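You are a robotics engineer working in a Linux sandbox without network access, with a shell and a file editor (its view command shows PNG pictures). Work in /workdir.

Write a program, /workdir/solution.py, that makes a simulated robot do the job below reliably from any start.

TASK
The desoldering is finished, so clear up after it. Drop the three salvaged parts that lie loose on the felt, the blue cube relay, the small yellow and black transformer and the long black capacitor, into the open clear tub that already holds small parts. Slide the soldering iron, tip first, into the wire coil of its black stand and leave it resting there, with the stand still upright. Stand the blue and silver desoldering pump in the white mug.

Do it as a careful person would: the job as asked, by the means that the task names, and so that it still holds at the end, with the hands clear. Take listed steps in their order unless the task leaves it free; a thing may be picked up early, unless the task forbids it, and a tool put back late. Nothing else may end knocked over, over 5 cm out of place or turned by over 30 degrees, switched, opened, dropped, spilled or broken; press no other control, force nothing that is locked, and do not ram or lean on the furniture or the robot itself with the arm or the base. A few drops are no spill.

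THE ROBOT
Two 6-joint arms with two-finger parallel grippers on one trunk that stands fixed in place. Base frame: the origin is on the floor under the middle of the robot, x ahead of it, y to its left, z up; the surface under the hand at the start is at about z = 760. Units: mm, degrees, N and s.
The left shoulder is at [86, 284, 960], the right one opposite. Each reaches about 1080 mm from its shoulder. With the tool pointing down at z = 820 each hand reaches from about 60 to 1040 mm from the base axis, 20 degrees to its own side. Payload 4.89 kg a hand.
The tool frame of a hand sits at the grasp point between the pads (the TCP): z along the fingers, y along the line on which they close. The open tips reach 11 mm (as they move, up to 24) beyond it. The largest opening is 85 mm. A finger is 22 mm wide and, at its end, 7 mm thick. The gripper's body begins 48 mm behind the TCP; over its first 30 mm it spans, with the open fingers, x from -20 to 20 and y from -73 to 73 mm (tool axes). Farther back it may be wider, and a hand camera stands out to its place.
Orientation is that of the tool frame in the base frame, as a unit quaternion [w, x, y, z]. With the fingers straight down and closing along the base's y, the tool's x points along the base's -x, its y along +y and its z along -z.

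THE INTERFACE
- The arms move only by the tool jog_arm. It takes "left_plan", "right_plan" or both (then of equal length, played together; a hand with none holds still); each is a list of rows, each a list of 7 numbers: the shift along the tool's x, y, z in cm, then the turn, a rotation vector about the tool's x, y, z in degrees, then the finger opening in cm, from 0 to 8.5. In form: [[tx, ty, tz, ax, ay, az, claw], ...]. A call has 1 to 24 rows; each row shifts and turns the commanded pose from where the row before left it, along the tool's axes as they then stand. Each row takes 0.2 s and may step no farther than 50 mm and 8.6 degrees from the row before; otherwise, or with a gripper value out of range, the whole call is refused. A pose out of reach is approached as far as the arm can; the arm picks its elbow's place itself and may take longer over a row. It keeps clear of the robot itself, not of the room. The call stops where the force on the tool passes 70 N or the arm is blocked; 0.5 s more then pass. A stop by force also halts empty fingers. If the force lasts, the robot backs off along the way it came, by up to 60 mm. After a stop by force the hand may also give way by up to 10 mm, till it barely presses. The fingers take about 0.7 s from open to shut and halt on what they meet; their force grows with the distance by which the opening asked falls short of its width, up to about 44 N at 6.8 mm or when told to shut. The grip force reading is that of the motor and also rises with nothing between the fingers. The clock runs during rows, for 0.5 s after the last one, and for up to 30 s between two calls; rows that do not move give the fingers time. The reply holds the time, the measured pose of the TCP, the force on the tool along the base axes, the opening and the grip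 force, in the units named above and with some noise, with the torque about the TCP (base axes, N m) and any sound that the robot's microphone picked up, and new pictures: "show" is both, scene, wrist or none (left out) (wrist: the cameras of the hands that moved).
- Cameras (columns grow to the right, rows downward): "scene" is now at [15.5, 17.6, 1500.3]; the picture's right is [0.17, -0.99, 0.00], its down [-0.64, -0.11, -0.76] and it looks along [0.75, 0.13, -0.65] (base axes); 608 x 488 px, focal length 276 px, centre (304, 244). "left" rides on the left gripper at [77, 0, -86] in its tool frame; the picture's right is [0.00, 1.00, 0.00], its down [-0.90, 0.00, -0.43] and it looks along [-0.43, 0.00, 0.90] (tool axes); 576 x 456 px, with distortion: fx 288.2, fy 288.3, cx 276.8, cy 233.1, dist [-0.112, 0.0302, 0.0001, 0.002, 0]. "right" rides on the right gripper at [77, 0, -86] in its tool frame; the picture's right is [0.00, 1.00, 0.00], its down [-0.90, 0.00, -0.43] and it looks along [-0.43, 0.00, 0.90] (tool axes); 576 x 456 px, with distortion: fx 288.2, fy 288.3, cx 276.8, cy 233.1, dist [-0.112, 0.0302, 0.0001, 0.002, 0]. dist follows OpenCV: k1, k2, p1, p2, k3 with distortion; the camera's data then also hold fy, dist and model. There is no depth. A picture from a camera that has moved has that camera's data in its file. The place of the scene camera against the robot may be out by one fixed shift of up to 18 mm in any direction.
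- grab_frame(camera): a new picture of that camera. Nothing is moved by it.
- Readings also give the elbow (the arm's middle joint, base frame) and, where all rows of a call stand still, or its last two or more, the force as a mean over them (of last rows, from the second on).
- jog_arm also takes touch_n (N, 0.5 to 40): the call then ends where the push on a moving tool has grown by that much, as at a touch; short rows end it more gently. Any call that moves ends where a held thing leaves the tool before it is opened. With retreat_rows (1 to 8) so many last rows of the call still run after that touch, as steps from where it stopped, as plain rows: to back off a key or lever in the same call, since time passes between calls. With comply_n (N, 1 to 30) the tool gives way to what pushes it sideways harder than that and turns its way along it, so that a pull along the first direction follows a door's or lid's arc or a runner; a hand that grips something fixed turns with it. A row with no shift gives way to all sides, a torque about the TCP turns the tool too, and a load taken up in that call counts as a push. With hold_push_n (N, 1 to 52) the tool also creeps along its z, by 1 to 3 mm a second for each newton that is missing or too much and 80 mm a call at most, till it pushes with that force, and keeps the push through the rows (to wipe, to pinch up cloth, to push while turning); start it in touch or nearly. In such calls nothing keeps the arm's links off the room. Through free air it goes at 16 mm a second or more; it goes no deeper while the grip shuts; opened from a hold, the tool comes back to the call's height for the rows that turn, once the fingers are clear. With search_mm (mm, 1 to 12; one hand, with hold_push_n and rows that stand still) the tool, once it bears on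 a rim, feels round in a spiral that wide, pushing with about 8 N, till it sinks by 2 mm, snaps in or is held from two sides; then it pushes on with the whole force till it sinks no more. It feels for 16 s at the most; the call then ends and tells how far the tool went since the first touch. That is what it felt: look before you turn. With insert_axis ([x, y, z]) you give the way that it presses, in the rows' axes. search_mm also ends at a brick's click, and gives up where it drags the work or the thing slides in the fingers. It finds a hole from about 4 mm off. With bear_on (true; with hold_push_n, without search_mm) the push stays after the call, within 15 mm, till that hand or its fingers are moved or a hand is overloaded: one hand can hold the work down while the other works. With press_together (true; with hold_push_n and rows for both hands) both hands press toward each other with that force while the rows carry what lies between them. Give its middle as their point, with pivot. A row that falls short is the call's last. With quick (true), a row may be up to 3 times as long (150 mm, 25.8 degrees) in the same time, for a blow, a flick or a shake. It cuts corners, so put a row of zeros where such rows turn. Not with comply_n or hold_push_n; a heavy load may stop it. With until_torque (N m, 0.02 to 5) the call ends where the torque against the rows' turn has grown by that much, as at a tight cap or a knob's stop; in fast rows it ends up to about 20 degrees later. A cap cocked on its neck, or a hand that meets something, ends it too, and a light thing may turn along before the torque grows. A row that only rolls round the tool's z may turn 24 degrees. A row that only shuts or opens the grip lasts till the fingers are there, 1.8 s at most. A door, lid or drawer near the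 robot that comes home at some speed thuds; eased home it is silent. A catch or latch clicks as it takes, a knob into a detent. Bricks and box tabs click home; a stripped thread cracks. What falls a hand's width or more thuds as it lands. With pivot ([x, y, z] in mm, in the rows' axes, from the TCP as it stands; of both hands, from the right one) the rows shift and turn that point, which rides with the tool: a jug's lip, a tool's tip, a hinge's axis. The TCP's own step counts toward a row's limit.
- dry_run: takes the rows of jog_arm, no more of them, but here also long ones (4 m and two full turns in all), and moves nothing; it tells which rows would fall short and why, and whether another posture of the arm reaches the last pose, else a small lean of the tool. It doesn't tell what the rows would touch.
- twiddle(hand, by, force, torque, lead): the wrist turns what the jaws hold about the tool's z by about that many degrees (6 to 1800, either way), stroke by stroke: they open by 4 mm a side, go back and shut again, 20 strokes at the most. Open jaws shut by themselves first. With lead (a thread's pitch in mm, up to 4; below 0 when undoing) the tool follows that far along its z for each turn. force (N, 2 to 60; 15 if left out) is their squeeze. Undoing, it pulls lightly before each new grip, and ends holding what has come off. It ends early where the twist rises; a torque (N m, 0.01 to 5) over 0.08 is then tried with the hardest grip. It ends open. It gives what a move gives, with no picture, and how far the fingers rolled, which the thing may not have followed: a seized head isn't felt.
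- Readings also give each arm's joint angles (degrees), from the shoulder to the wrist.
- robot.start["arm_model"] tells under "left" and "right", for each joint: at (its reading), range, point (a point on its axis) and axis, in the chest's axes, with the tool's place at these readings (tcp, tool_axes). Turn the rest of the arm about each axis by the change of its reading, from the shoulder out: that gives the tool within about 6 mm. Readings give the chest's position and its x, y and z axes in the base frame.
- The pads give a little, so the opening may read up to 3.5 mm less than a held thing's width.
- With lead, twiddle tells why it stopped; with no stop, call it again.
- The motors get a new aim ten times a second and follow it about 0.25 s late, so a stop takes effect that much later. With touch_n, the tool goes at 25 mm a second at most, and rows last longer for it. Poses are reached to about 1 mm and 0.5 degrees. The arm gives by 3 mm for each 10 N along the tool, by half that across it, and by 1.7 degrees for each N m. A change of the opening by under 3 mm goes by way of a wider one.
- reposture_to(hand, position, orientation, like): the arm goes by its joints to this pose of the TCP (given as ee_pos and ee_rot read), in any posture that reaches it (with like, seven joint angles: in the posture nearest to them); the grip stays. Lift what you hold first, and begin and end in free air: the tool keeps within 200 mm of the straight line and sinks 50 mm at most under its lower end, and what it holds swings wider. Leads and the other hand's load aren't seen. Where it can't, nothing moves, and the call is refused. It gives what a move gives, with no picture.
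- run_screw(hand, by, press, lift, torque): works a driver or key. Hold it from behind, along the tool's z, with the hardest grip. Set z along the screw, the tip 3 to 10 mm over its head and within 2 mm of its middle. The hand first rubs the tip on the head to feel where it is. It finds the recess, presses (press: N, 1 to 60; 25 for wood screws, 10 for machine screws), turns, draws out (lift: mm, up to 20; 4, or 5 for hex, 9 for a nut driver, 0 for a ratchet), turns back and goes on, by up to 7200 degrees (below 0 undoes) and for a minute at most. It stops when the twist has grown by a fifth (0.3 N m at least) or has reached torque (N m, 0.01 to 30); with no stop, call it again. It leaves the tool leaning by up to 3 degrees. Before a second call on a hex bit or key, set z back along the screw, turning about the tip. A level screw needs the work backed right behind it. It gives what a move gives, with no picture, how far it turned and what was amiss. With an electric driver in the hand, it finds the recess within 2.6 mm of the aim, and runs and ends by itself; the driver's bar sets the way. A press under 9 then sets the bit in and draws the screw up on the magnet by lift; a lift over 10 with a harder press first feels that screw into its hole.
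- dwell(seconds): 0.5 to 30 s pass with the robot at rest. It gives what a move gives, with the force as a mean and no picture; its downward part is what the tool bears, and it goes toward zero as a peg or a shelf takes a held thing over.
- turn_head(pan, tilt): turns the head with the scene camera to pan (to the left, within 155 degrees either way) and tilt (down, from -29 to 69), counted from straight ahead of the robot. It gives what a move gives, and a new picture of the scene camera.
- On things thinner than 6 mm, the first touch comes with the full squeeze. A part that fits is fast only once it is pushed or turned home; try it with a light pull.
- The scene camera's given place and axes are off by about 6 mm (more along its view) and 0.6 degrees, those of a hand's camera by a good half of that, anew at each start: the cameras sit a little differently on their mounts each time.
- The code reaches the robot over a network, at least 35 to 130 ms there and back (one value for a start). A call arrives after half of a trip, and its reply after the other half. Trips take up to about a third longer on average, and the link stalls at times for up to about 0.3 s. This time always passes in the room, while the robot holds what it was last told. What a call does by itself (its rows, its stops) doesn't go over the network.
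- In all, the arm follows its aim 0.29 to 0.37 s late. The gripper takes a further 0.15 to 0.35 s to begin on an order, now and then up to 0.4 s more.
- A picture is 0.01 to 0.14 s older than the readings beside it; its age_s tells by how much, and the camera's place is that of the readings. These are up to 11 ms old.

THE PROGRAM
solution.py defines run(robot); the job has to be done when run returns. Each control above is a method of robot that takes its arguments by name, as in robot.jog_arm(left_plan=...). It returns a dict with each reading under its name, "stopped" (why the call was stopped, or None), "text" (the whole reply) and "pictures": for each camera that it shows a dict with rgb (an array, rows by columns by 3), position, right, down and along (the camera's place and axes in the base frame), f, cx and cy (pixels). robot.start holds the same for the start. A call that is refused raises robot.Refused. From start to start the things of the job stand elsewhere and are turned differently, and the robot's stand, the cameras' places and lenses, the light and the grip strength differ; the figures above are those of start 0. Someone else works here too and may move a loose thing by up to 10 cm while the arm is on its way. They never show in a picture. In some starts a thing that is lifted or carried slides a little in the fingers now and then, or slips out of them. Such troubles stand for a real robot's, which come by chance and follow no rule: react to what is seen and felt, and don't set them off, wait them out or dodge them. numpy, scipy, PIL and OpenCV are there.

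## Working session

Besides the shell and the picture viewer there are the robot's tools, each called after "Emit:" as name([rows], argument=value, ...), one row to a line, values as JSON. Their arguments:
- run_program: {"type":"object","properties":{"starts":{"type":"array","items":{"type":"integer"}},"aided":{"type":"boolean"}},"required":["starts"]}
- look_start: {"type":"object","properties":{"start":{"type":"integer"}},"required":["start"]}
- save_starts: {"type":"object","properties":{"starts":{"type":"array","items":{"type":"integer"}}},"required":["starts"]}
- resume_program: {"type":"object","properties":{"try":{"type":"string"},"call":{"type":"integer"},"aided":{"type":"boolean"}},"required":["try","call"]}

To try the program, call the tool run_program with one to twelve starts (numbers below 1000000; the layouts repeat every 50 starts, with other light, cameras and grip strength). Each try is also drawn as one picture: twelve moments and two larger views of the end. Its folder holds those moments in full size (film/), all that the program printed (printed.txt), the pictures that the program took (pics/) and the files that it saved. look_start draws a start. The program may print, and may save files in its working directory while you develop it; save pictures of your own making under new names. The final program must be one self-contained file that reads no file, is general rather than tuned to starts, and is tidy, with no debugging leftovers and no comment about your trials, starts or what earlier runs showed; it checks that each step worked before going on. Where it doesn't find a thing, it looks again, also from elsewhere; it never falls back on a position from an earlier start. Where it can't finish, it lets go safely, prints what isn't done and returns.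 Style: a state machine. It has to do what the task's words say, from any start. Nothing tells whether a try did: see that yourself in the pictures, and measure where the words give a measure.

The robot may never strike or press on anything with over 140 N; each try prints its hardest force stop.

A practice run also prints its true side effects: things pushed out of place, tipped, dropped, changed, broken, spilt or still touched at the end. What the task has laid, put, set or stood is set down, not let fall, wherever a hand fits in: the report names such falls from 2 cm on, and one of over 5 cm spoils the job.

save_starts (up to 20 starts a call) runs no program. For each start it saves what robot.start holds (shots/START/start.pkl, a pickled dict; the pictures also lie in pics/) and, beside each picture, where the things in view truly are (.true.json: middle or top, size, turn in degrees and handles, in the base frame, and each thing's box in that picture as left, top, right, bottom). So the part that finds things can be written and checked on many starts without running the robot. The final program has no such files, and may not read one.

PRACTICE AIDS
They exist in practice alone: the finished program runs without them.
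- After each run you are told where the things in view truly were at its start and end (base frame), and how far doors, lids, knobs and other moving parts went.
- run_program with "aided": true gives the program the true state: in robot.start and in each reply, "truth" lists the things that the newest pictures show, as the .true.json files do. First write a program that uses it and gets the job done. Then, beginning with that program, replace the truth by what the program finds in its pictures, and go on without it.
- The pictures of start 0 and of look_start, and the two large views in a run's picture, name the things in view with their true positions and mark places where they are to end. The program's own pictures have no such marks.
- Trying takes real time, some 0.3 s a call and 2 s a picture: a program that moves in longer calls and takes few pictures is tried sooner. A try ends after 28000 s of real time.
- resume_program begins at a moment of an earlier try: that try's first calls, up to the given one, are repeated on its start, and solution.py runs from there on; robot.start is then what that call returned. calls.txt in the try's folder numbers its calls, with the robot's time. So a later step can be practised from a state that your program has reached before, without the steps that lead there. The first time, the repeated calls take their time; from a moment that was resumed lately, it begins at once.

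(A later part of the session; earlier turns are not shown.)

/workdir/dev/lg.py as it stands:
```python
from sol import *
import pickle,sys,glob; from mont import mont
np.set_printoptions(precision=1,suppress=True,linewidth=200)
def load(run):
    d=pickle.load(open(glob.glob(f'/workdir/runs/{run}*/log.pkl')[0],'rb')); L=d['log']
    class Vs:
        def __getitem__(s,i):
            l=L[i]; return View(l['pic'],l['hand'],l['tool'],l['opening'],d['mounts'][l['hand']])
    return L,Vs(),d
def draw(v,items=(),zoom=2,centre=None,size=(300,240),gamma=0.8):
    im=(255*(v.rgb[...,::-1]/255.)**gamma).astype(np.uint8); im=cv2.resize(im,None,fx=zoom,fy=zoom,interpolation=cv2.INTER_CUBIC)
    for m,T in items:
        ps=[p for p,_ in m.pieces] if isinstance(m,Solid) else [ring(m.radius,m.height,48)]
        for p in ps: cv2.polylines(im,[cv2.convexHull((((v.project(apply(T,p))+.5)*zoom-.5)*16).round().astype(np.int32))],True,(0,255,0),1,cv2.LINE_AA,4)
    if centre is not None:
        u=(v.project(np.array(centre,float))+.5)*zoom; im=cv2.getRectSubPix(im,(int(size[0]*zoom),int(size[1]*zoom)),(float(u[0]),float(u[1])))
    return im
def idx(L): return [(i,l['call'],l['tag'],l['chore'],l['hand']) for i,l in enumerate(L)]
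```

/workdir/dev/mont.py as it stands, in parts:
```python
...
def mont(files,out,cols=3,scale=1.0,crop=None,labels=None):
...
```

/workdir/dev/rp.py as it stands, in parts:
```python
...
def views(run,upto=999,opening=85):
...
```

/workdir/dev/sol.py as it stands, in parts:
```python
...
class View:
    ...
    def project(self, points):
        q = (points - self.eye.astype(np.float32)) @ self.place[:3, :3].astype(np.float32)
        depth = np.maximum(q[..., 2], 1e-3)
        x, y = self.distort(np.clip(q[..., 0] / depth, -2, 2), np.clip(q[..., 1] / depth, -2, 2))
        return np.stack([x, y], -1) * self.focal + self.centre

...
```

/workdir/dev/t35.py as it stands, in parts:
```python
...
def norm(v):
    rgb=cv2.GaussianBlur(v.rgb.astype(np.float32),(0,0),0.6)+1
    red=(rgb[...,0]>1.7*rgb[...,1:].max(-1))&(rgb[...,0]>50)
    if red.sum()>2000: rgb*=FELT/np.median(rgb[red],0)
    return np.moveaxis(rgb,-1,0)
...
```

Emit:
run_program(starts=[500,502,503,505,506,507,508,509,510,511])

```text
start 500: the program ran to its end; ended at 422 s after 204 calls; force stops 0; side effects: none; picture: runs/069_start500/film.png
truly, at the start (base frame, mm): small yellow transformer middle [620.0, 230.0, 768.0], turned -90.0 degrees; clear parts tub middle [710.0, 212.0, 788.0], turned -28.0 degrees; blue relay middle [558.0, 350.0, 767.0], turned 83.0 degrees; long black capacitor middle [520.0, 220.0, 766.0], turned -90.0 degrees; soldering iron middle [612.0, -232.0, 771.0], turned 0.0 degrees; iron stand coil top [746.0, 23.0, 803.0], turned -117.0 degrees; blue desoldering pump middle [579.0, 121.0, 770.0], turned -1.0 degrees; mug middle [926.0, 191.0, 807.0], turned -136.0 degrees; soldering iron stand middle [749.0, 8.0, 818.0], turned -117.0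 degrees; black speaker cabinet middle [661.0, 578.0, 945.0], turned -90.0 degrees; soldering iron heat dial middle [669.0, -232.0, 780.0], turned to 150.0 degrees (shut 0.0, open 250.0); desoldering pump release button middle [574.0, 121.0, 784.0], slid to -0.0 (shut 0.0, open 3.0); brass wool middle [765.0, -150.0, 781.0], slid to -0.0 (shut 0.0, open 14.0); desoldering pump plunger middle [615.0, 120.0, 774.0], slid to 45.0 (shut 0.0, open 48.0); brass wool tip cleaner middle [765.0, -150.0, 775.0], turned -90.0 degrees; rosin lump middle [618.0, 350.0, 764.0], turned -90.0 degrees
truly, at the end (base frame, mm): small yellow transformer middle [694.0, 212.0, 770.0], turned 177.0 degrees; clear parts tub middle [710.0, 212.0, 788.0], turned -28.0 degrees; blue relay middle [733.0, 230.0, 772.0], turned -124.0 degrees; long black capacitor middle [709.0, 201.0, 774.0], turned 38.0 degrees; soldering iron middle [814.0, -12.0, 895.0], turned -27.0 degrees; iron stand coil top [746.0, 23.0, 803.0], turned -117.0 degrees; blue desoldering pump middle [959.0, 217.0, 856.0], turned 31.0 degrees; mug middle [926.0, 191.0, 807.0], turned -136.0 degrees; soldering iron stand middle [750.0, 8.0, 818.0], turned -117.0 degrees; black speaker cabinet middle [661.0, 578.0, 945.0], turned -90.0 degrees; penlight battery middle [500.0, -420.0, 767.0], turned -90.0 degrees; penlight battery middle [540.0, -420.0, 767.0], turned -82.0 degrees
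truly, parts that move: soldering iron heat dial turns from 0 (shut) to 250 (open) degrees: 150 at the start, 150 to 150 on the way, 150 at the end; desoldering pump release button slides from 0 (shut) to 3 (open) mm: -0 at the start, -0 to -0 on the way, -0 at the end; brass wool slides from 0 (shut) to 14 (open) mm: -0 at the start, -0 to -0 on the way, -0 at the end; desoldering pump plunger slides from 0 (shut) to 48 (open) mm: 45 at the start, 45 to 45 on the way, 45 at the end; tweezers leg turns from 0 (shut) to 5 (open) degrees: -0 at the start, -0 to -0 on the way, -0 at the end; left bench drawer slides from 0 (shut) to 320 (open) mm: 92 at the start, 92 to 92 on the way, 92 at the end

start 502: the program ran to its end; ended at 431 s after 196 calls; force stops 0; side effects: none; picture: runs/069_start502/film.png
truly, at the start (base frame, mm): small yellow transformer middle [570.0, 180.0, 768.0], turned -90.0 degrees; clear parts tub middle [675.0, 311.0, 788.0], turned -131.0 degrees; blue relay middle [702.0, 114.0, 767.0], turned -38.0 degrees; long black capacitor middle [470.0, 170.0, 766.0], turned -90.0 degrees; soldering iron middle [435.0, -155.0, 771.0], turned -91.0 degrees; iron stand coil top [696.0, -27.0, 803.0], turned -117.0 degrees; blue desoldering pump middle [529.0, 71.0, 770.0], turned -1.0 degrees; mug middle [819.0, 135.0, 807.0], turned -60.0 degrees; soldering iron stand middle [699.0, -42.0, 818.0], turned -117.0 degrees; black speaker cabinet middle [611.0, 527.0, 945.0], turned -90.0 degrees; soldering iron heat dial middle [434.0, -212.0, 780.0], turned to 150.0 degrees (shut 0.0, open 250.0); desoldering pump release button middle [524.0, 71.0, 784.0], slid to -0.0 (shut 0.0, open 3.0); brass wool middle [715.0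, -200.0, 781.0], slid to -0.0 (shut 0.0, open 14.0); desoldering pump plunger middle [565.0, 70.0, 774.0], slid to 45.0 (shut 0.0, open 48.0); brass wool tip cleaner middle [715.0, -200.0, 775.0], turned -90.0 degrees; rosin lump middle [568.0, 300.0, 764.0], turned -90.0 degrees
truly, at the end (base frame, mm): small yellow transformer middle [683.0, 341.0, 777.0], turned -14.0 degrees; clear parts tub middle [675.0, 311.0, 788.0], turned -131.0 degrees; blue relay middle [679.0, 320.0, 771.0], turned 0.0 degrees; long black capacitor middle [676.0, 305.0, 785.0], turned -29.0 degrees; soldering iron middle [764.0, -61.0, 894.0], turned -27.0 degrees; iron stand coil top [697.0, -27.0, 803.0], turned -117.0 degrees; blue desoldering pump middle [826.0, 168.0, 856.0], turned 51.0 degrees; mug middle [819.0, 135.0, 807.0], turned -60.0 degrees; soldering iron stand middle [700.0, -42.0, 818.0], turned -117.0 degrees; black speaker cabinet middle [611.0, 527.0, 945.0], turned -90.0 degrees; penlight battery middle [450.0, -470.0, 767.0], turned -90.0 degrees; penlight battery middle [490.0, -470.0, 767.0], turned -82.0 degrees
truly, parts that move: soldering iron heat dial turns from 0 (shut) to 250 (open) degrees: 150 at the start, 150 to 150 on the way, 150 at the end; desoldering pump release button slides from 0 (shut) to 3 (open) mm: -0 at the start, -0 to -0 on the way, -0 at the end; brass wool slides from 0 (shut) to 14 (open) mm: -0 at the start, -0 to -0 on the way, -0 at the end; desoldering pump plunger slides from 0 (shut) to 48 (open) mm: 45 at the start, 45 to 45 on the way, 45 at the end; tweezers leg turns from 0 (shut) to 5 (open) degrees: -0 at the start, -0 to -0 on the way, -0 at the end; left bench drawer slides from 0 (shut) to 320 (open) mm: 92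 at the start, 92 to 92 on the way, 92 at the end

start 503: the program ran to its end; ended at 420 s after 198 calls; force stops 0; side effects: none; picture: runs/069_start503/film.png
truly, at the start (base frame, mm): small yellow transformer middle [570.0, 230.0, 768.0], turned -90.0 degrees; clear parts tub middle [647.0, 263.0, 788.0], turned -175.0 degrees; blue relay middle [649.0, 341.0, 767.0], turned -120.0 degrees; long black capacitor middle [470.0, 220.0, 766.0], turned -90.0 degrees; soldering iron middle [459.0, -70.0, 771.0], turned -104.0 degrees; iron stand coil top [696.0, 23.0, 803.0], turned -117.0 degrees; blue desoldering pump middle [529.0, 121.0, 770.0], turned -1.0 degrees; mug middle [870.0, 171.0, 807.0], turned 176.0 degrees; soldering iron stand middle [699.0, 8.0, 818.0], turned -117.0 degrees; soldering iron heat dial middle [446.0, -125.0, 780.0], turned to 150.0 degrees (shut 0.0, open 250.0); desoldering pump release button middle [524.0, 121.0, 784.0], slid to -0.0 (shut 0.0, open 3.0); desoldering pump plunger middle [565.0, 120.0, 774.0], slid to 45.0 (shut 0.0, open 48.0); brass wool middle [715.0, -150.0, 781.0], slid to -0.0 (shut 0.0, open 14.0); black speaker cabinet middle [611.0, 577.0, 945.0], turned -90.0 degrees; brass wool tip cleaner middle [715.0, -150.0, 775.0], turned -90.0 degrees; soldering iron cord middle [566.0, -282.0, 766.0]
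truly, at the end (base frame, mm): small yellow transformer middle [642.0, 279.0, 771.0], turned -151.0 degrees; clear parts tub middle [648.0, 261.0, 788.0], turned -176.0 degrees; blue relay middle [656.0, 266.0, 771.0], turned 31.0 degrees; long black capacitor middle [638.0, 242.0, 777.0], turned -2.0 degrees; soldering iron middle [765.0, -10.0, 894.0], turned -27.0 degrees; iron stand coil top [697.0, 24.0, 803.0], turned -117.0 degrees; blue desoldering pump middle [905.0, 187.0, 856.0], turned 47.0 degrees; mug middle [870.0, 171.0, 807.0], turned 176.0 degrees; soldering iron stand middle [701.0, 9.0, 818.0], turned -117.0 degrees; black speaker cabinet middle [611.0, 577.0, 945.0], turned -90.0 degrees; penlight battery middle [450.0, -420.0, 767.0], turned -90.0 degrees; penlight battery middle [490.0, -420.0, 767.0], turned -82.0 degrees; cartridge fuse middle [478.0, -501.0, 763.0], turned -60.0 degrees
truly, parts that move: soldering iron heat dial turns from 0 (shut) to 250 (open) degrees: 150 at the start, 150 to 150 on the way, 150 at the end; desoldering pump release button slides from 0 (shut) to 3 (open) mm: -0 at the start, -0 to -0 on the way, -0 at the end; desoldering pump plunger slides from 0 (shut) to 48 (open) mm: 45 at the start, 45 to 45 on the way, 45 at the end; brass wool slides from 0 (shut) to 14 (open) mm: -0 at the start, -0 to -0 on the way, -0 at the end; tweezers leg turns from 0 (shut) to 5 (open) degrees: -0 at the start, -0 to -0 on the way, -0 at the end; left bench drawer slides from 0 (shut) to 320 (open) mm: 92 at the start, 92 to 92 on the way, 92 at the end

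start 505: the program ran to its end; ended at 438 s after 221 calls; force stops 0; side effects: none; picture: runs/069_start505/film.png
truly, at the start (base frame, mm): small yellow transformer middle [620.0, 130.0, 768.0], turned -90.0 degrees; clear parts tub middle [731.0, 116.0, 788.0], turned -176.0 degrees; blue relay middle [575.0, -35.0, 767.0], turned 74.0 degrees; long black capacitor middle [520.0, 120.0, 766.0], turned -90.0 degrees; soldering iron middle [570.0, -268.0, 771.0], turned 163.0 degrees; iron stand coil top [746.0, -77.0, 803.0], turned -117.0 degrees; blue desoldering pump middle [579.0, 21.0, 770.0], turned -1.0 degrees; mug middle [917.0, 102.0, 807.0], turned 154.0 degrees; soldering iron stand middle [749.0, -92.0, 818.0], turned -117.0 degrees; soldering iron heat dial middle [516.0, -251.0, 780.0], turned to 150.0 degrees (shut 0.0, open 250.0); brass wool middle [765.0, -250.0, 781.0], slid to -0.0 (shut 0.0, open 14.0); black speaker cabinet middle [661.0, 477.0, 945.0], turned -90.0 degrees; brass wool tip cleaner middle [765.0, -250.0, 775.0], turned -90.0 degrees; desoldering pump release button middle [574.0, 21.0, 784.0], slid to -0.0 (shut 0.0, open 3.0); rosin lump middle [618.0, 250.0, 764.0], turned -90.0 degrees; desoldering pump plunger middle [615.0, 20.0, 774.0], slid to 45.0 (shut 0.0, open 48.0)
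truly, at the end (base frame, mm): small yellow transformer middle [723.0, 137.0, 774.0], turned -46.0 degrees; clear parts tub middle [731.0, 116.0, 788.0], turned -176.0 degrees; blue relay middle [745.0, 117.0, 774.0], turned -175.0 degrees; long black capacitor middle [722.0, 96.0, 777.0], turned -16.0 degrees; soldering iron middle [813.0, -112.0, 894.0], turned -27.0 degrees; iron stand coil top [746.0, -77.0, 803.0], turned -117.0 degrees; blue desoldering pump middle [956.0, 92.0, 856.0], turned -4.0 degrees; mug middle [917.0, 102.0, 807.0], turned 154.0 degrees; soldering iron stand middle [749.0, -93.0, 818.0], turned -117.0 degrees; black speaker cabinet middle [661.0, 477.0, 945.0], turned -90.0 degrees
truly, parts that move: soldering iron heat dial turns from 0 (shut) to 250 (open) degrees: 150 at the start, 150 to 150 on the way, 150 at the end; brass wool slides from 0 (shut) to 14 (open) mm: -0 at the start, -0 to -0 on the way, -0 at the end; desoldering pump release button slides from 0 (shut) to 3 (open) mm: -0 at the start, -0 to -0 on the way, -0 at the end; desoldering pump plunger slides from 0 (shut) to 48 (open) mm: 45 at the start, 45 to 45 on the way, 45 at the end; tweezers leg turns from 0 (shut) to 5 (open) degrees: -0 at the start, -0 to -0 on the way, -0 at the end; left bench drawer slides from 0 (shut) to 320 (open) mm: 92 at the start, 92 to 92 on the way, 92 at the end
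grasp: the pump did not come up

start 506: the program ran to its end; ended at 420 s after 200 calls; force stops 0; side effects: none; picture: runs/069_start506/film.png
truly, at the start (base frame, mm): small yellow transformer middle [620.0, 230.0, 768.0], turned -90.0 degrees; clear parts tub middle [746.0, 367.0, 788.0], turned 71.0 degrees; blue relay middle [593.0, 310.0, 767.0], turned 55.0 degrees; long black capacitor middle [520.0, 220.0, 766.0], turned -90.0 degrees; soldering iron middle [567.0, -37.0, 771.0], turned 89.0 degrees; iron stand coil top [746.0, 23.0, 803.0], turned -117.0 degrees; blue desoldering pump middle [578.0, 145.0, 771.0], turned 3.0 degrees; mug middle [840.0, 177.0, 807.0], turned -60.0 degrees; soldering iron stand middle [749.0, 8.0, 818.0], turned -117.0 degrees; black speaker cabinet middle [661.0, 578.0, 945.0], turned -90.0 degrees; rosin lump middle [618.0, 350.0, 764.0], turned -90.0 degrees; soldering iron heat dial middle [568.0, 20.0, 780.0], turned to 150.0 degrees (shut 0.0, open 250.0); soldering iron cord middle [682.0, -217.0, 768.0]; desoldering pump plunger middle [613.0, 150.0, 770.0], slid to 45.0 (shut 0.0, open 48.0); brass wool middle [765.0, -150.0, 781.0], slid to -0.0 (shut 0.0, open 14.0); black capacitor middle [723.0, 350.0, 770.0], turned -164.0 degrees
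truly, at the end (base frame, mm): small yellow transformer middle [729.0, 384.0, 775.0], turned -122.0 degrees; clear parts tub middle [745.0, 363.0, 788.0], turned 70.0 degrees; blue relay middle [763.0, 369.0, 773.0], turned 37.0 degrees; long black capacitor middle [741.0, 355.0, 777.0], turned -161.0 degrees; soldering iron middle [813.0, -10.0, 894.0], turned -26.0 degrees; iron stand coil top [745.0, 24.0, 803.0], turned -117.0 degrees; blue desoldering pump middle [855.0, 193.0, 856.0], turned 2.0 degrees; mug middle [840.0, 177.0, 807.0], turned -60.0 degrees; soldering iron stand middle [749.0, 8.0, 818.0], turned -117.0 degrees; black speaker cabinet middle [661.0, 578.0, 945.0], turned -90.0 degrees; penlight battery middle [500.0, -420.0, 767.0], turned -90.0 degrees; penlight battery middle [540.0, -420.0, 767.0], turned -82.0 degrees
truly, parts that move: soldering iron heat dial turns from 0 (shut) to 250 (open) degrees: 150 at the start, 150 to 150 on the way, 150 at the end; desoldering pump plunger slides from 0 (shut) to 48 (open) mm: 45 at the start, 45 to 45 on the way, 45 at the end; brass wool slides from 0 (shut) to 14 (open) mm: -0 at the start, -0 to -0 on the way, -0 at the end; tweezers leg turns from 0 (shut) to 5 (open) degrees: -0 at the start, -0 to -0 on the way, -0 at the end; desoldering pump release button slides from 0 (shut) to 3 (open) mm: -0 at the start, -0 to -0 on the way, -0 at the end

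start 507: the program ran to its end; ended at 420 s after 199 calls; force stops 0; side effects: none; picture: runs/069_start507/film.png
truly, at the start (base frame, mm): small yellow transformer middle [620.0, 180.0, 768.0], turned -90.0 degrees; clear parts tub middle [719.0, 270.0, 788.0], turned -173.0 degrees; blue relay middle [551.0, 355.0, 767.0], turned 177.0 degrees; long black capacitor middle [520.0, 170.0, 766.0], turned -90.0 degrees; soldering iron middle [581.0, -292.0, 771.0], turned 163.0 degrees; iron stand coil top [746.0, -27.0, 803.0], turned -117.0 degrees; blue desoldering pump middle [579.0, 71.0, 770.0], turned -1.0 degrees; mug middle [849.0, 140.0, 807.0], turned 9.0 degrees; soldering iron stand middle [749.0, -42.0, 818.0], turned -117.0 degrees; black speaker cabinet middle [661.0, 528.0, 945.0], turned -90.0 degrees; rosin lump middle [618.0, 300.0, 764.0], turned -90.0 degrees; pale yellow disc capacitor middle [699.0, 263.0, 776.0], turned -154.0 degrees; desoldering pump release button middle [574.0, 71.0, 784.0], slid to -0.0 (shut 0.0, open 3.0); dark purple capacitor middle [718.0, 261.0, 770.0], turned -124.0 degrees; small black capacitor middle [725.0, 290.0, 769.0], turned -178.0 degrees; soldering iron heat dial middle [527.0, -275.0, 780.0], turned to 150.0 degrees (shut 0.0, open 250.0)
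truly, at the end (base frame, mm): small yellow transformer middle [727.0, 300.0, 781.0], turned -5.0 degrees; clear parts tub middle [719.0, 270.0, 788.0], turned -173.0 degrees; blue relay middle [721.0, 277.0, 771.0], turned 156.0 degrees; long black capacitor middle [710.0, 250.0, 777.0], turned -12.0 degrees; soldering iron middle [814.0, -61.0, 895.0], turned -27.0 degrees; iron stand coil top [747.0, -28.0, 803.0], turned -117.0 degrees; blue desoldering pump middle [854.0, 132.0, 856.0], turned -14.0 degrees; mug middle [849.0, 140.0, 807.0], turned 9.0 degrees; soldering iron stand middle [750.0, -43.0, 818.0], turned -117.0 degrees; black speaker cabinet middle [661.0, 528.0, 945.0], turned -90.0 degrees; penlight battery middle [500.0, -470.0, 767.0], turned -90.0 degrees
truly, parts that move: desoldering pump release button slides from 0 (shut) to 3 (open) mm: -0 at the start, -0 to -0 on the way, -0 at the end; soldering iron heat dial turns from 0 (shut) to 250 (open) degrees: 150 at the start, 150 to 150 on the way, 150 at the end; desoldering pump plunger slides from 0 (shut) to 48 (open) mm: 45 at the start, 45 to 45 on the way, 45 at the end; brass wool slides from 0 (shut) to 14 (open) mm: -0 at the start, -0 to -0 on the way, -0 at the end; tweezers leg turns from 0 (shut) to 5 (open) degrees: -0 at the start, -0 to -0 on the way, -0 at the end; left bench drawer slides from 0 (shut) to 320 (open) mm: 92 at the start, 92 to 92 on the way, 92 at the end

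start 508: the program ran to its end; ended at 442 s after 203 calls; force stops 0; side effects: none; picture: runs/069_start508/film.png
truly, at the start (base frame, mm): small yellow transformer middle [570.0, 180.0, 768.0], turned -90.0 degrees; clear parts tub middle [672.0, 308.0, 788.0], turned 34.0 degrees; blue relay middle [505.0, 320.0, 767.0], turned 58.0 degrees; long black capacitor middle [470.0, 170.0, 766.0], turned -90.0 degrees; soldering iron middle [517.0, -135.0, 771.0], turned 55.0 degrees; iron stand coil top [696.0, -27.0, 803.0], turned -117.0 degrees; blue desoldering pump middle [529.0, 71.0, 770.0], turned 0.0 degrees; mug middle [698.0, 161.0, 807.0], turned -40.0 degrees; soldering iron stand middle [699.0, -42.0, 818.0], turned -117.0 degrees; black speaker cabinet middle [611.0, 528.0, 945.0], turned -90.0 degrees; soldering iron heat dial middle [550.0, -88.0, 780.0], turned to 150.0 degrees (shut 0.0, open 250.0); desoldering pump release button middle [524.0, 71.0, 784.0], slid to -0.0 (shut 0.0, open 3.0); desoldering pump plunger middle [565.0, 71.0, 774.0], slid to 45.0 (shut 0.0, open 48.0); soldering iron cord middle [563.0, -270.0, 766.0]; rosin lump middle [568.0, 300.0, 764.0], turned -90.0 degrees
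truly, at the end (base frame, mm): clear parts tub middle [672.0, 308.0, 788.0], turned 34.0 degrees; blue relay middle [692.0, 305.0, 775.0], turned 77.0 degrees; long black capacitor middle [672.0, 302.0, 777.0], turned 17.0 degrees; soldering iron middle [763.0, -61.0, 894.0], turned -27.0 degrees; iron stand coil top [696.0, -27.0, 803.0], turned -117.0 degrees; blue desoldering pump middle [687.0, 196.0, 856.0], turned 81.0 degrees; mug middle [698.0, 161.0, 807.0], turned -39.0 degrees; soldering iron stand middle [699.0, -42.0, 818.0], turned -117.0 degrees; black speaker cabinet middle [611.0, 528.0, 945.0], turned -90.0 degrees; penlight battery middle [450.0, -470.0, 767.0], turned -90.0 degrees; penlight battery middle [490.0, -470.0, 767.0], turned -82.0 degrees
truly, parts that move: soldering iron heat dial turns from 0 (shut) to 250 (open) degrees: 150 at the start, 150 to 150 on the way, 150 at the end; desoldering pump release button slides from 0 (shut) to 3 (open) mm: -0 at the start, -0 to -0 on the way, -0 at the end; desoldering pump plunger slides from 0 (shut) to 48 (open) mm: 45 at the start, 45 to 45 on the way, 45 at the end; brass wool slides from 0 (shut) to 14 (open) mm: -0 at the start, -0 to -0 on the way, -0 at the end; tweezers leg turns from 0 (shut) to 5 (open) degrees: -0 at the start, -0 to -0 on the way, -0 at the end

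start 509: the program ran to its end; ended at 417 s after 196 calls; force stops 0; side effects: none; picture: runs/069_start509/film.png
truly, at the start (base frame, mm): small yellow transformer middle [570.0, 180.0, 768.0], turned -90.0 degrees; clear parts tub middle [689.0, 283.0, 788.0], turned 164.0 degrees; blue relay middle [551.0, 113.0, 767.0], turned -20.0 degrees; long black capacitor middle [470.0, 170.0, 766.0], turned -90.0 degrees; soldering iron middle [514.0, -269.0, 771.0], turned -4.0 degrees; iron stand coil top [696.0, -27.0, 803.0], turned -117.0 degrees; blue desoldering pump middle [529.0, 71.0, 770.0], turned -1.0 degrees; mug middle [728.0, 139.0, 807.0], turned -171.0 degrees; soldering iron stand middle [699.0, -42.0, 818.0], turned -117.0 degrees; black speaker cabinet middle [611.0, 528.0, 945.0], turned -90.0 degrees; rosin lump middle [568.0, 300.0, 764.0], turned -90.0 degrees; pale yellow disc capacitor middle [667.0, 285.0, 776.0], turned -177.0 degrees; eight-pin chip middle [677.0, 309.0, 766.0], turned -147.0 degrees; dark purple capacitor middle [685.0, 275.0, 770.0], turned -147.0 degrees; eight-pin chip middle [690.0, 314.0, 766.0], turned -177.0 degrees; small black capacitor middle [702.0, 299.0, 769.0], turned 159.0 degrees
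truly, at the end (base frame, mm): clear parts tub middle [689.0, 283.0, 788.0], turned 164.0 degrees; blue relay middle [696.0, 286.0, 771.0], turned 39.0 degrees; long black capacitor middle [677.0, 268.0, 778.0], turned -30.0 degrees; soldering iron middle [763.0, -62.0, 894.0], turned -27.0 degrees; iron stand coil top [696.0, -27.0, 803.0], turned -117.0 degrees; blue desoldering pump middle [769.0, 135.0, 856.0], turned -18.0 degrees; mug middle [728.0, 139.0, 807.0], turned -171.0 degrees; soldering iron stand middle [699.0, -43.0, 818.0], turned -117.0 degrees; black speaker cabinet middle [611.0, 528.0, 945.0], turned -90.0 degrees; penlight battery middle [450.0, -470.0, 767.0], turned -90.0 degrees; penlight battery middle [490.0, -470.0, 767.0], turned -82.0 degrees
truly, parts that move: soldering iron heat dial turns from 0 (shut) to 250 (open) degrees: 150 at the start, 150 to 150 on the way, 150 at the end; desoldering pump release button slides from 0 (shut) to 3 (open) mm: -0 at the start, -0 to -0 on the way, -0 at the end; brass wool slides from 0 (shut) to 14 (open) mm: -0 at the start, -0 to -0 on the way, -0 at the end; desoldering pump plunger slides from 0 (shut) to 48 (open) mm: 45 at the start, 45 to 45 on the way, 45 at the end; tweezers leg turns from 0 (shut) to 5 (open) degrees: -0 at the start, -0 to -0 on the way, -0 at the end; left bench drawer slides from 0 (shut) to 320 (open) mm: 92 at the start, 92 to 92 on the way, 92 at the end

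start 510: the program ran to its end; ended at 428 s after 202 calls; force stops 0; side effects: none; picture: runs/069_start510/film.png
truly, at the start (base frame, mm): small yellow transformer middle [620.0, 180.0, 768.0], turned -90.0 degrees; clear parts tub middle [729.0, 291.0, 788.0], turned 163.0 degrees; blue relay middle [589.0, 19.0, 767.0], turned -157.0 degrees; long black capacitor middle [520.0, 170.0, 766.0], turned -90.0 degrees; soldering iron middle [666.0, -298.0, 771.0], turned -171.0 degrees; iron stand coil top [746.0, -27.0, 803.0], turned -117.0 degrees; blue desoldering pump middle [579.0, 71.0, 770.0], turned -1.0 degrees; mug middle [900.0, 76.0, 807.0], turned 3.0 degrees; soldering iron stand middle [749.0, -42.0, 818.0], turned -117.0 degrees; black speaker cabinet middle [661.0, 528.0, 945.0], turned -90.0 degrees; rosin lump middle [618.0, 300.0, 764.0], turned -90.0 degrees; soldering iron heat dial middle [609.0, -307.0, 781.0], turned to 150.0 degrees (shut 0.0, open 250.0); pale yellow disc capacitor middle [707.0, 293.0, 776.0], turned -177.0 degrees; dark purple capacitor middle [725.0, 283.0, 770.0], turned -147.0 degrees; desoldering pump release button middle [574.0, 71.0, 784.0], slid to -0.0 (shut 0.0, open 3.0); eight-pin chip middle [730.0, 322.0, 766.0], turned -177.0 degrees
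truly, at the end (base frame, mm): small yellow transformer middle [726.0, 319.0, 773.0], turned -88.0 degrees; clear parts tub middle [729.0, 292.0, 788.0], turned 163.0 degrees; blue relay middle [736.0, 300.0, 771.0], turned -37.0 degrees; long black capacitor middle [728.0, 292.0, 784.0], turned -28.0 degrees; soldering iron middle [813.0, -61.0, 894.0], turned -27.0 degrees; iron stand coil top [746.0, -27.0, 803.0], turned -117.0 degrees; blue desoldering pump middle [894.0, 95.0, 856.0], turned 49.0 degrees; mug middle [900.0, 76.0, 807.0], turned 3.0 degrees; soldering iron stand middle [749.0, -42.0, 818.0], turned -117.0 degrees; black speaker cabinet middle [661.0, 528.0, 945.0], turned -90.0 degrees; penlight battery middle [500.0, -470.0, 767.0], turned -90.0 degrees
truly, parts that move: soldering iron heat dial turns from 0 (shut) to 250 (open) degrees: 150 at the start, 150 to 150 on the way, 150 at the end; desoldering pump release button slides from 0 (shut) to 3 (open) mm: -0 at the start, -0 to -0 on the way, -0 at the end; brass wool slides from 0 (shut) to 14 (open) mm: -0 at the start, -0 to -0 on the way, -0 at the end; desoldering pump plunger slides from 0 (shut) to 48 (open) mm: 45 at the start, 45 to 45 on the way, 45 at the end; tweezers leg turns from 0 (shut) to 5 (open) degrees: -0 at the start, -0 to -0 on the way, -0 at the end; left bench drawer slides from 0 (shut) to 320 (open) mm: 92 at the start, 92 to 92 on the way, 92 at the end

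start 511: the program ran to its end; ended at 483 s after 234 calls; force stops 0; side effects: none; picture: runs/069_start511/film.png
truly, at the start (base frame, mm): small yellow transformer middle [620.0, 180.0, 768.0], turned -90.0 degrees; clear parts tub middle [710.0, 255.0, 788.0], turned -66.0 degrees; blue relay middle [467.0, 196.0, 767.0], turned -76.0 degrees; long black capacitor middle [520.0, 170.0, 766.0], turned -90.0 degrees; soldering iron middle [506.0, -267.0, 771.0], turned -69.0 degrees; iron stand coil top [746.0, -27.0, 803.0], turned -117.0 degrees; blue desoldering pump middle [579.0, 71.0, 770.0], turned -1.0 degrees; mug middle [899.0, 128.0, 807.0], turned 44.0 degrees; soldering iron stand middle [749.0, -42.0, 818.0], turned -117.0 degrees; black speaker cabinet middle [661.0, 528.0, 945.0], turned -90.0 degrees; rosin lump middle [618.0, 300.0, 764.0], turned -90.0 degrees; desoldering pump release button middle [574.0, 71.0, 784.0], slid to -0.0 (shut 0.0, open 3.0); black transistor middle [699.0, 280.0, 766.0], turned -16.0 degrees; black capacitor middle [716.0, 283.0, 770.0], turned 59.0 degrees; pale yellow disc capacitor middle [723.0, 238.0, 776.0], turned -47.0 degrees; dark purple capacitor middle [718.0, 257.0, 770.0], turned -16.0 degrees
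truly, at the end (base frame, mm): small yellow transformer middle [707.0, 271.0, 773.0], turned -28.0 degrees; clear parts tub middle [710.0, 255.0, 788.0], turned -66.0 degrees; blue relay middle [735.0, 262.0, 771.0], turned -99.0 degrees; long black capacitor middle [701.0, 247.0, 776.0], turned -49.0 degrees; soldering iron middle [815.0, -60.0, 894.0], turned -26.0 degrees; iron stand coil top [747.0, -27.0, 803.0], turned -116.0 degrees; blue desoldering pump middle [904.0, 131.0, 856.0], turned 38.0 degrees; mug middle [899.0, 128.0, 807.0], turned 44.0 degrees; soldering iron stand middle [751.0, -42.0, 818.0], turned -116.0 degrees; black speaker cabinet middle [661.0, 528.0, 945.0], turned -90.0 degrees; penlight battery middle [500.0, -470.0, 767.0], turned -90.0 degrees
truly, parts that move: desoldering pump release button slides from 0 (shut) to 3 (open) mm: -0 at the start, -0 to -0 on the way, -0 at the end; desoldering pump plunger slides from 0 (shut) to 48 (open) mm: 45 at the start, 45 to 45 on the way, 45 at the end; soldering iron heat dial turns from 0 (shut) to 250 (open) degrees: 150 at the start, 150 to 150 on the way, 150 at the end; brass wool slides from 0 (shut) to 14 (open) mm: -0 at the start, -0 to -0 on the way, -0 at the end; tweezers leg turns from 0 (shut) to 5 (open) degrees: -0 at the start, -0 to -0 on the way, -0 at the end; left bench drawer slides from 0 (shut) to 320 (open) mm: 92 at the start, 92 to 92 on the way, 92 at the end
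grasp: the iron did not come up
align: the pump is not in line with the mug
```

```bash
cd /workdir; cat dev/crop.py; cat dev/mont.py; cat dev/rp.py; ls runs/069_start508 runs/069_start508/film; ls runs/069_start508/pics | grep png | tr '\n' ' '
```

```text
from lg import *
# crop.py run name half call... : crops around a thing's true centre
r,name,half=sys.argv[1:4]; half=int(half); L,V,d=load(r); ims=[];lab=[]
c=[]
for l,v in zip(L,V):
    for t in l['truth'] or []:
        if t['name']==name and (not sys.argv[4:] or str(l['call']) in sys.argv[4:]): c.append((np.linalg.norm(v.eye-t['centre']),l['call'],v,np.array(t['centre'])))
for dist,call,v,p in sorted(sorted(c,key=lambda x:x[0])[:8],key=lambda x:x[1]):
    h=int(half*288/dist); u=v.project(p)
    im=cv2.getRectSubPix(v.rgb[...,::-1].copy(),(2*h,2*h),tuple(map(float,u))); ims.append(cv2.resize(im,(340,340),interpolation=cv2.INTER_CUBIC)); lab.append(f'c{call}')
mont(ims,'../view/a.png',4,labels=lab)
import sys,cv2,numpy as np
def mont(files,out,cols=3,scale=1.0,crop=None,labels=None):
    ims=[]
    for i,f in enumerate(files):
        im=cv2.imread(f) if isinstance(f,str) else f
        if crop: im=im[crop[1]:crop[3],crop[0]:crop[2]]
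        if scale!=1: im=cv2.resize(im,None,fx=scale,fy=scale,interpolation=cv2.INTER_CUBIC if scale>1 else cv2.INTER_AREA)
        im=im.copy()
        lab=labels[i] if labels else (f[-32:] if isinstance(f,str) else str(i))
        cv2.putText(im,str(lab),(4,14),0,0.45,(0,255,255),1)
        ims.append(im)
    h=max(i.shape[0] for i in ims); w=max(i.shape[1] for i in ims)
    rows=(len(ims)+cols-1)//cols
    M=np.zeros((rows*h,cols*w,3),np.uint8)
    for k,im in enumerate(ims):
        r,c=divmod(k,cols); M[r*h:r*h+im.shape[0],c*w:c*w+im.shape[1]]=im
    cv2.imwrite(out,M)
if __name__=='__main__':
    mont(sys.argv[4:],sys.argv[1],int(sys.argv[2]),float(sys.argv[3]))
from lg import *
import json,os
def pic(f):
    p=json.load(open(f[:-4]+'.json')); p=p.get('camera',p) if isinstance(p.get('camera'),dict) else p
    p['rgb']=np.ascontiguousarray(cv2.imread(f)[...,::-1]); return p
def views(run,upto=999,opening=85):
    s=int(run.split('start')[1])%50; st=pickle.load(open(f'/workdir/shots/{s}/start.pkl','rb'))
    def tool(h):
        w,x,y,z=st[h+'_ee_rot']; return pose(st[h+'_ee_pos'],Rotation.from_quat([x,y,z,w]).as_matrix())
    M={h:inverse(tool(h))@given_place(st['pictures'][h]) for h in HANDS}; out={}
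    for f in sorted(glob.glob(f'/workdir/runs/{run}/pics/*.png')):
        n,h=os.path.basename(f)[:-4].split('_'); n=int(n)
        if 0<n<=upto and h in HANDS:
            p=pic(f); out[n]=View(p,h,given_place(p)@inverse(M[h]),opening if len(out)>12 else 85,M[h])
    return out,M,st
runs/069_start508:
calls.txt
film
film.png
pics
printed.txt
solution.py

runs/069_start508/film:
00_0s.png
01_17s.png
02_44s.png
03_67s.png
04_93s.png
05_138s.png
06_165s.png
07_208s.png
08_246s.png
09_300s.png
10_377s.png
11_442s.png
000_left.png 000_right.png 000_scene.png 003_left.png 004_right.png 007_left.png 010_right.png 014_left.png 019_left.png 024_right.png 029_right.png 035_left.png 039_left.png 043_right.png 047_right.png 053_right.png 061_right.png 065_right.png 069_right.png 071_right.png 077_right.png 084_right.png 089_right.png 093_right.png 097_right.png 099_right.png 107_right.png 114_right.png 120_right.png 125_right.png 128_right.png 130_right.png 138_right.png 145_right.png 149_right.png 154_right.png 157_right.png 159_right.png 171_right.png 172_left.png 175_right.png 176_left.png 188_right.png 189_left.png 196_right.png 200_right.png 203_right.png 206_right.png 219_right.png 220_left.png 226_right.png 227_left.png 235_right.png 237_right.png 
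```

View /workdir/runs/069_start508/film.png

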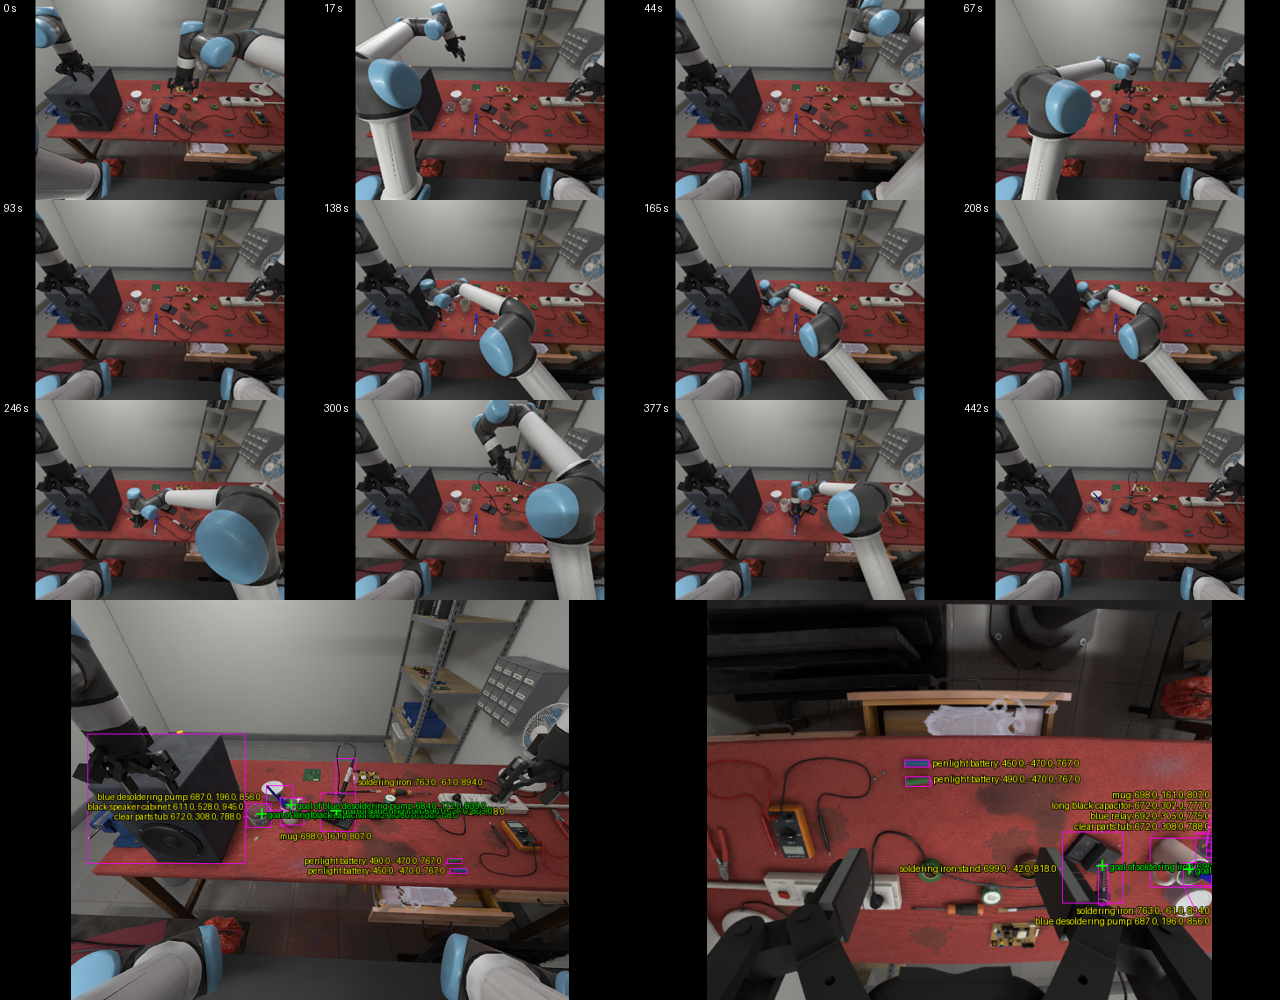

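```bash
cd /workdir/dev && cat > tubs.py <<'E'
from rp import *
# tubs.py RUN x y [RUN x y ...] : the last close views of a tub
a=sys.argv[1:]; ims=[]; lab=[]
for r,x,y in zip(a[::3],a[1::3],a[2::3]):
    V,M,st=views(r); p=np.array([float(x),float(y),775.]); c=[]
    for n,v in V.items():
        u=v.project(p); d=np.linalg.norm(v.eye-p)
        if 60<u[0]<516 and 50<u[1]<330 and d<420 and (v.eye[2]-p[2])/d>0.75: c.append((n,v,u,d))
    for n,v,u,d in c[-3:]:
        h=int(75*288/d); im=cv2.getRectSubPix(v.rgb[...,::-1].copy(),(2*h,2*h),tuple(map(float,u))); ims.append(cv2.resize(im,(300,300),interpolation=cv2.INTER_CUBIC)); lab.append(f'{r[-3:]} #{n}')
mont(ims,'../view/a.png',3,labels=lab)
E
python tubs.py 069_start508 672 308 069_start509 689 283
```

```text
(no output)
```

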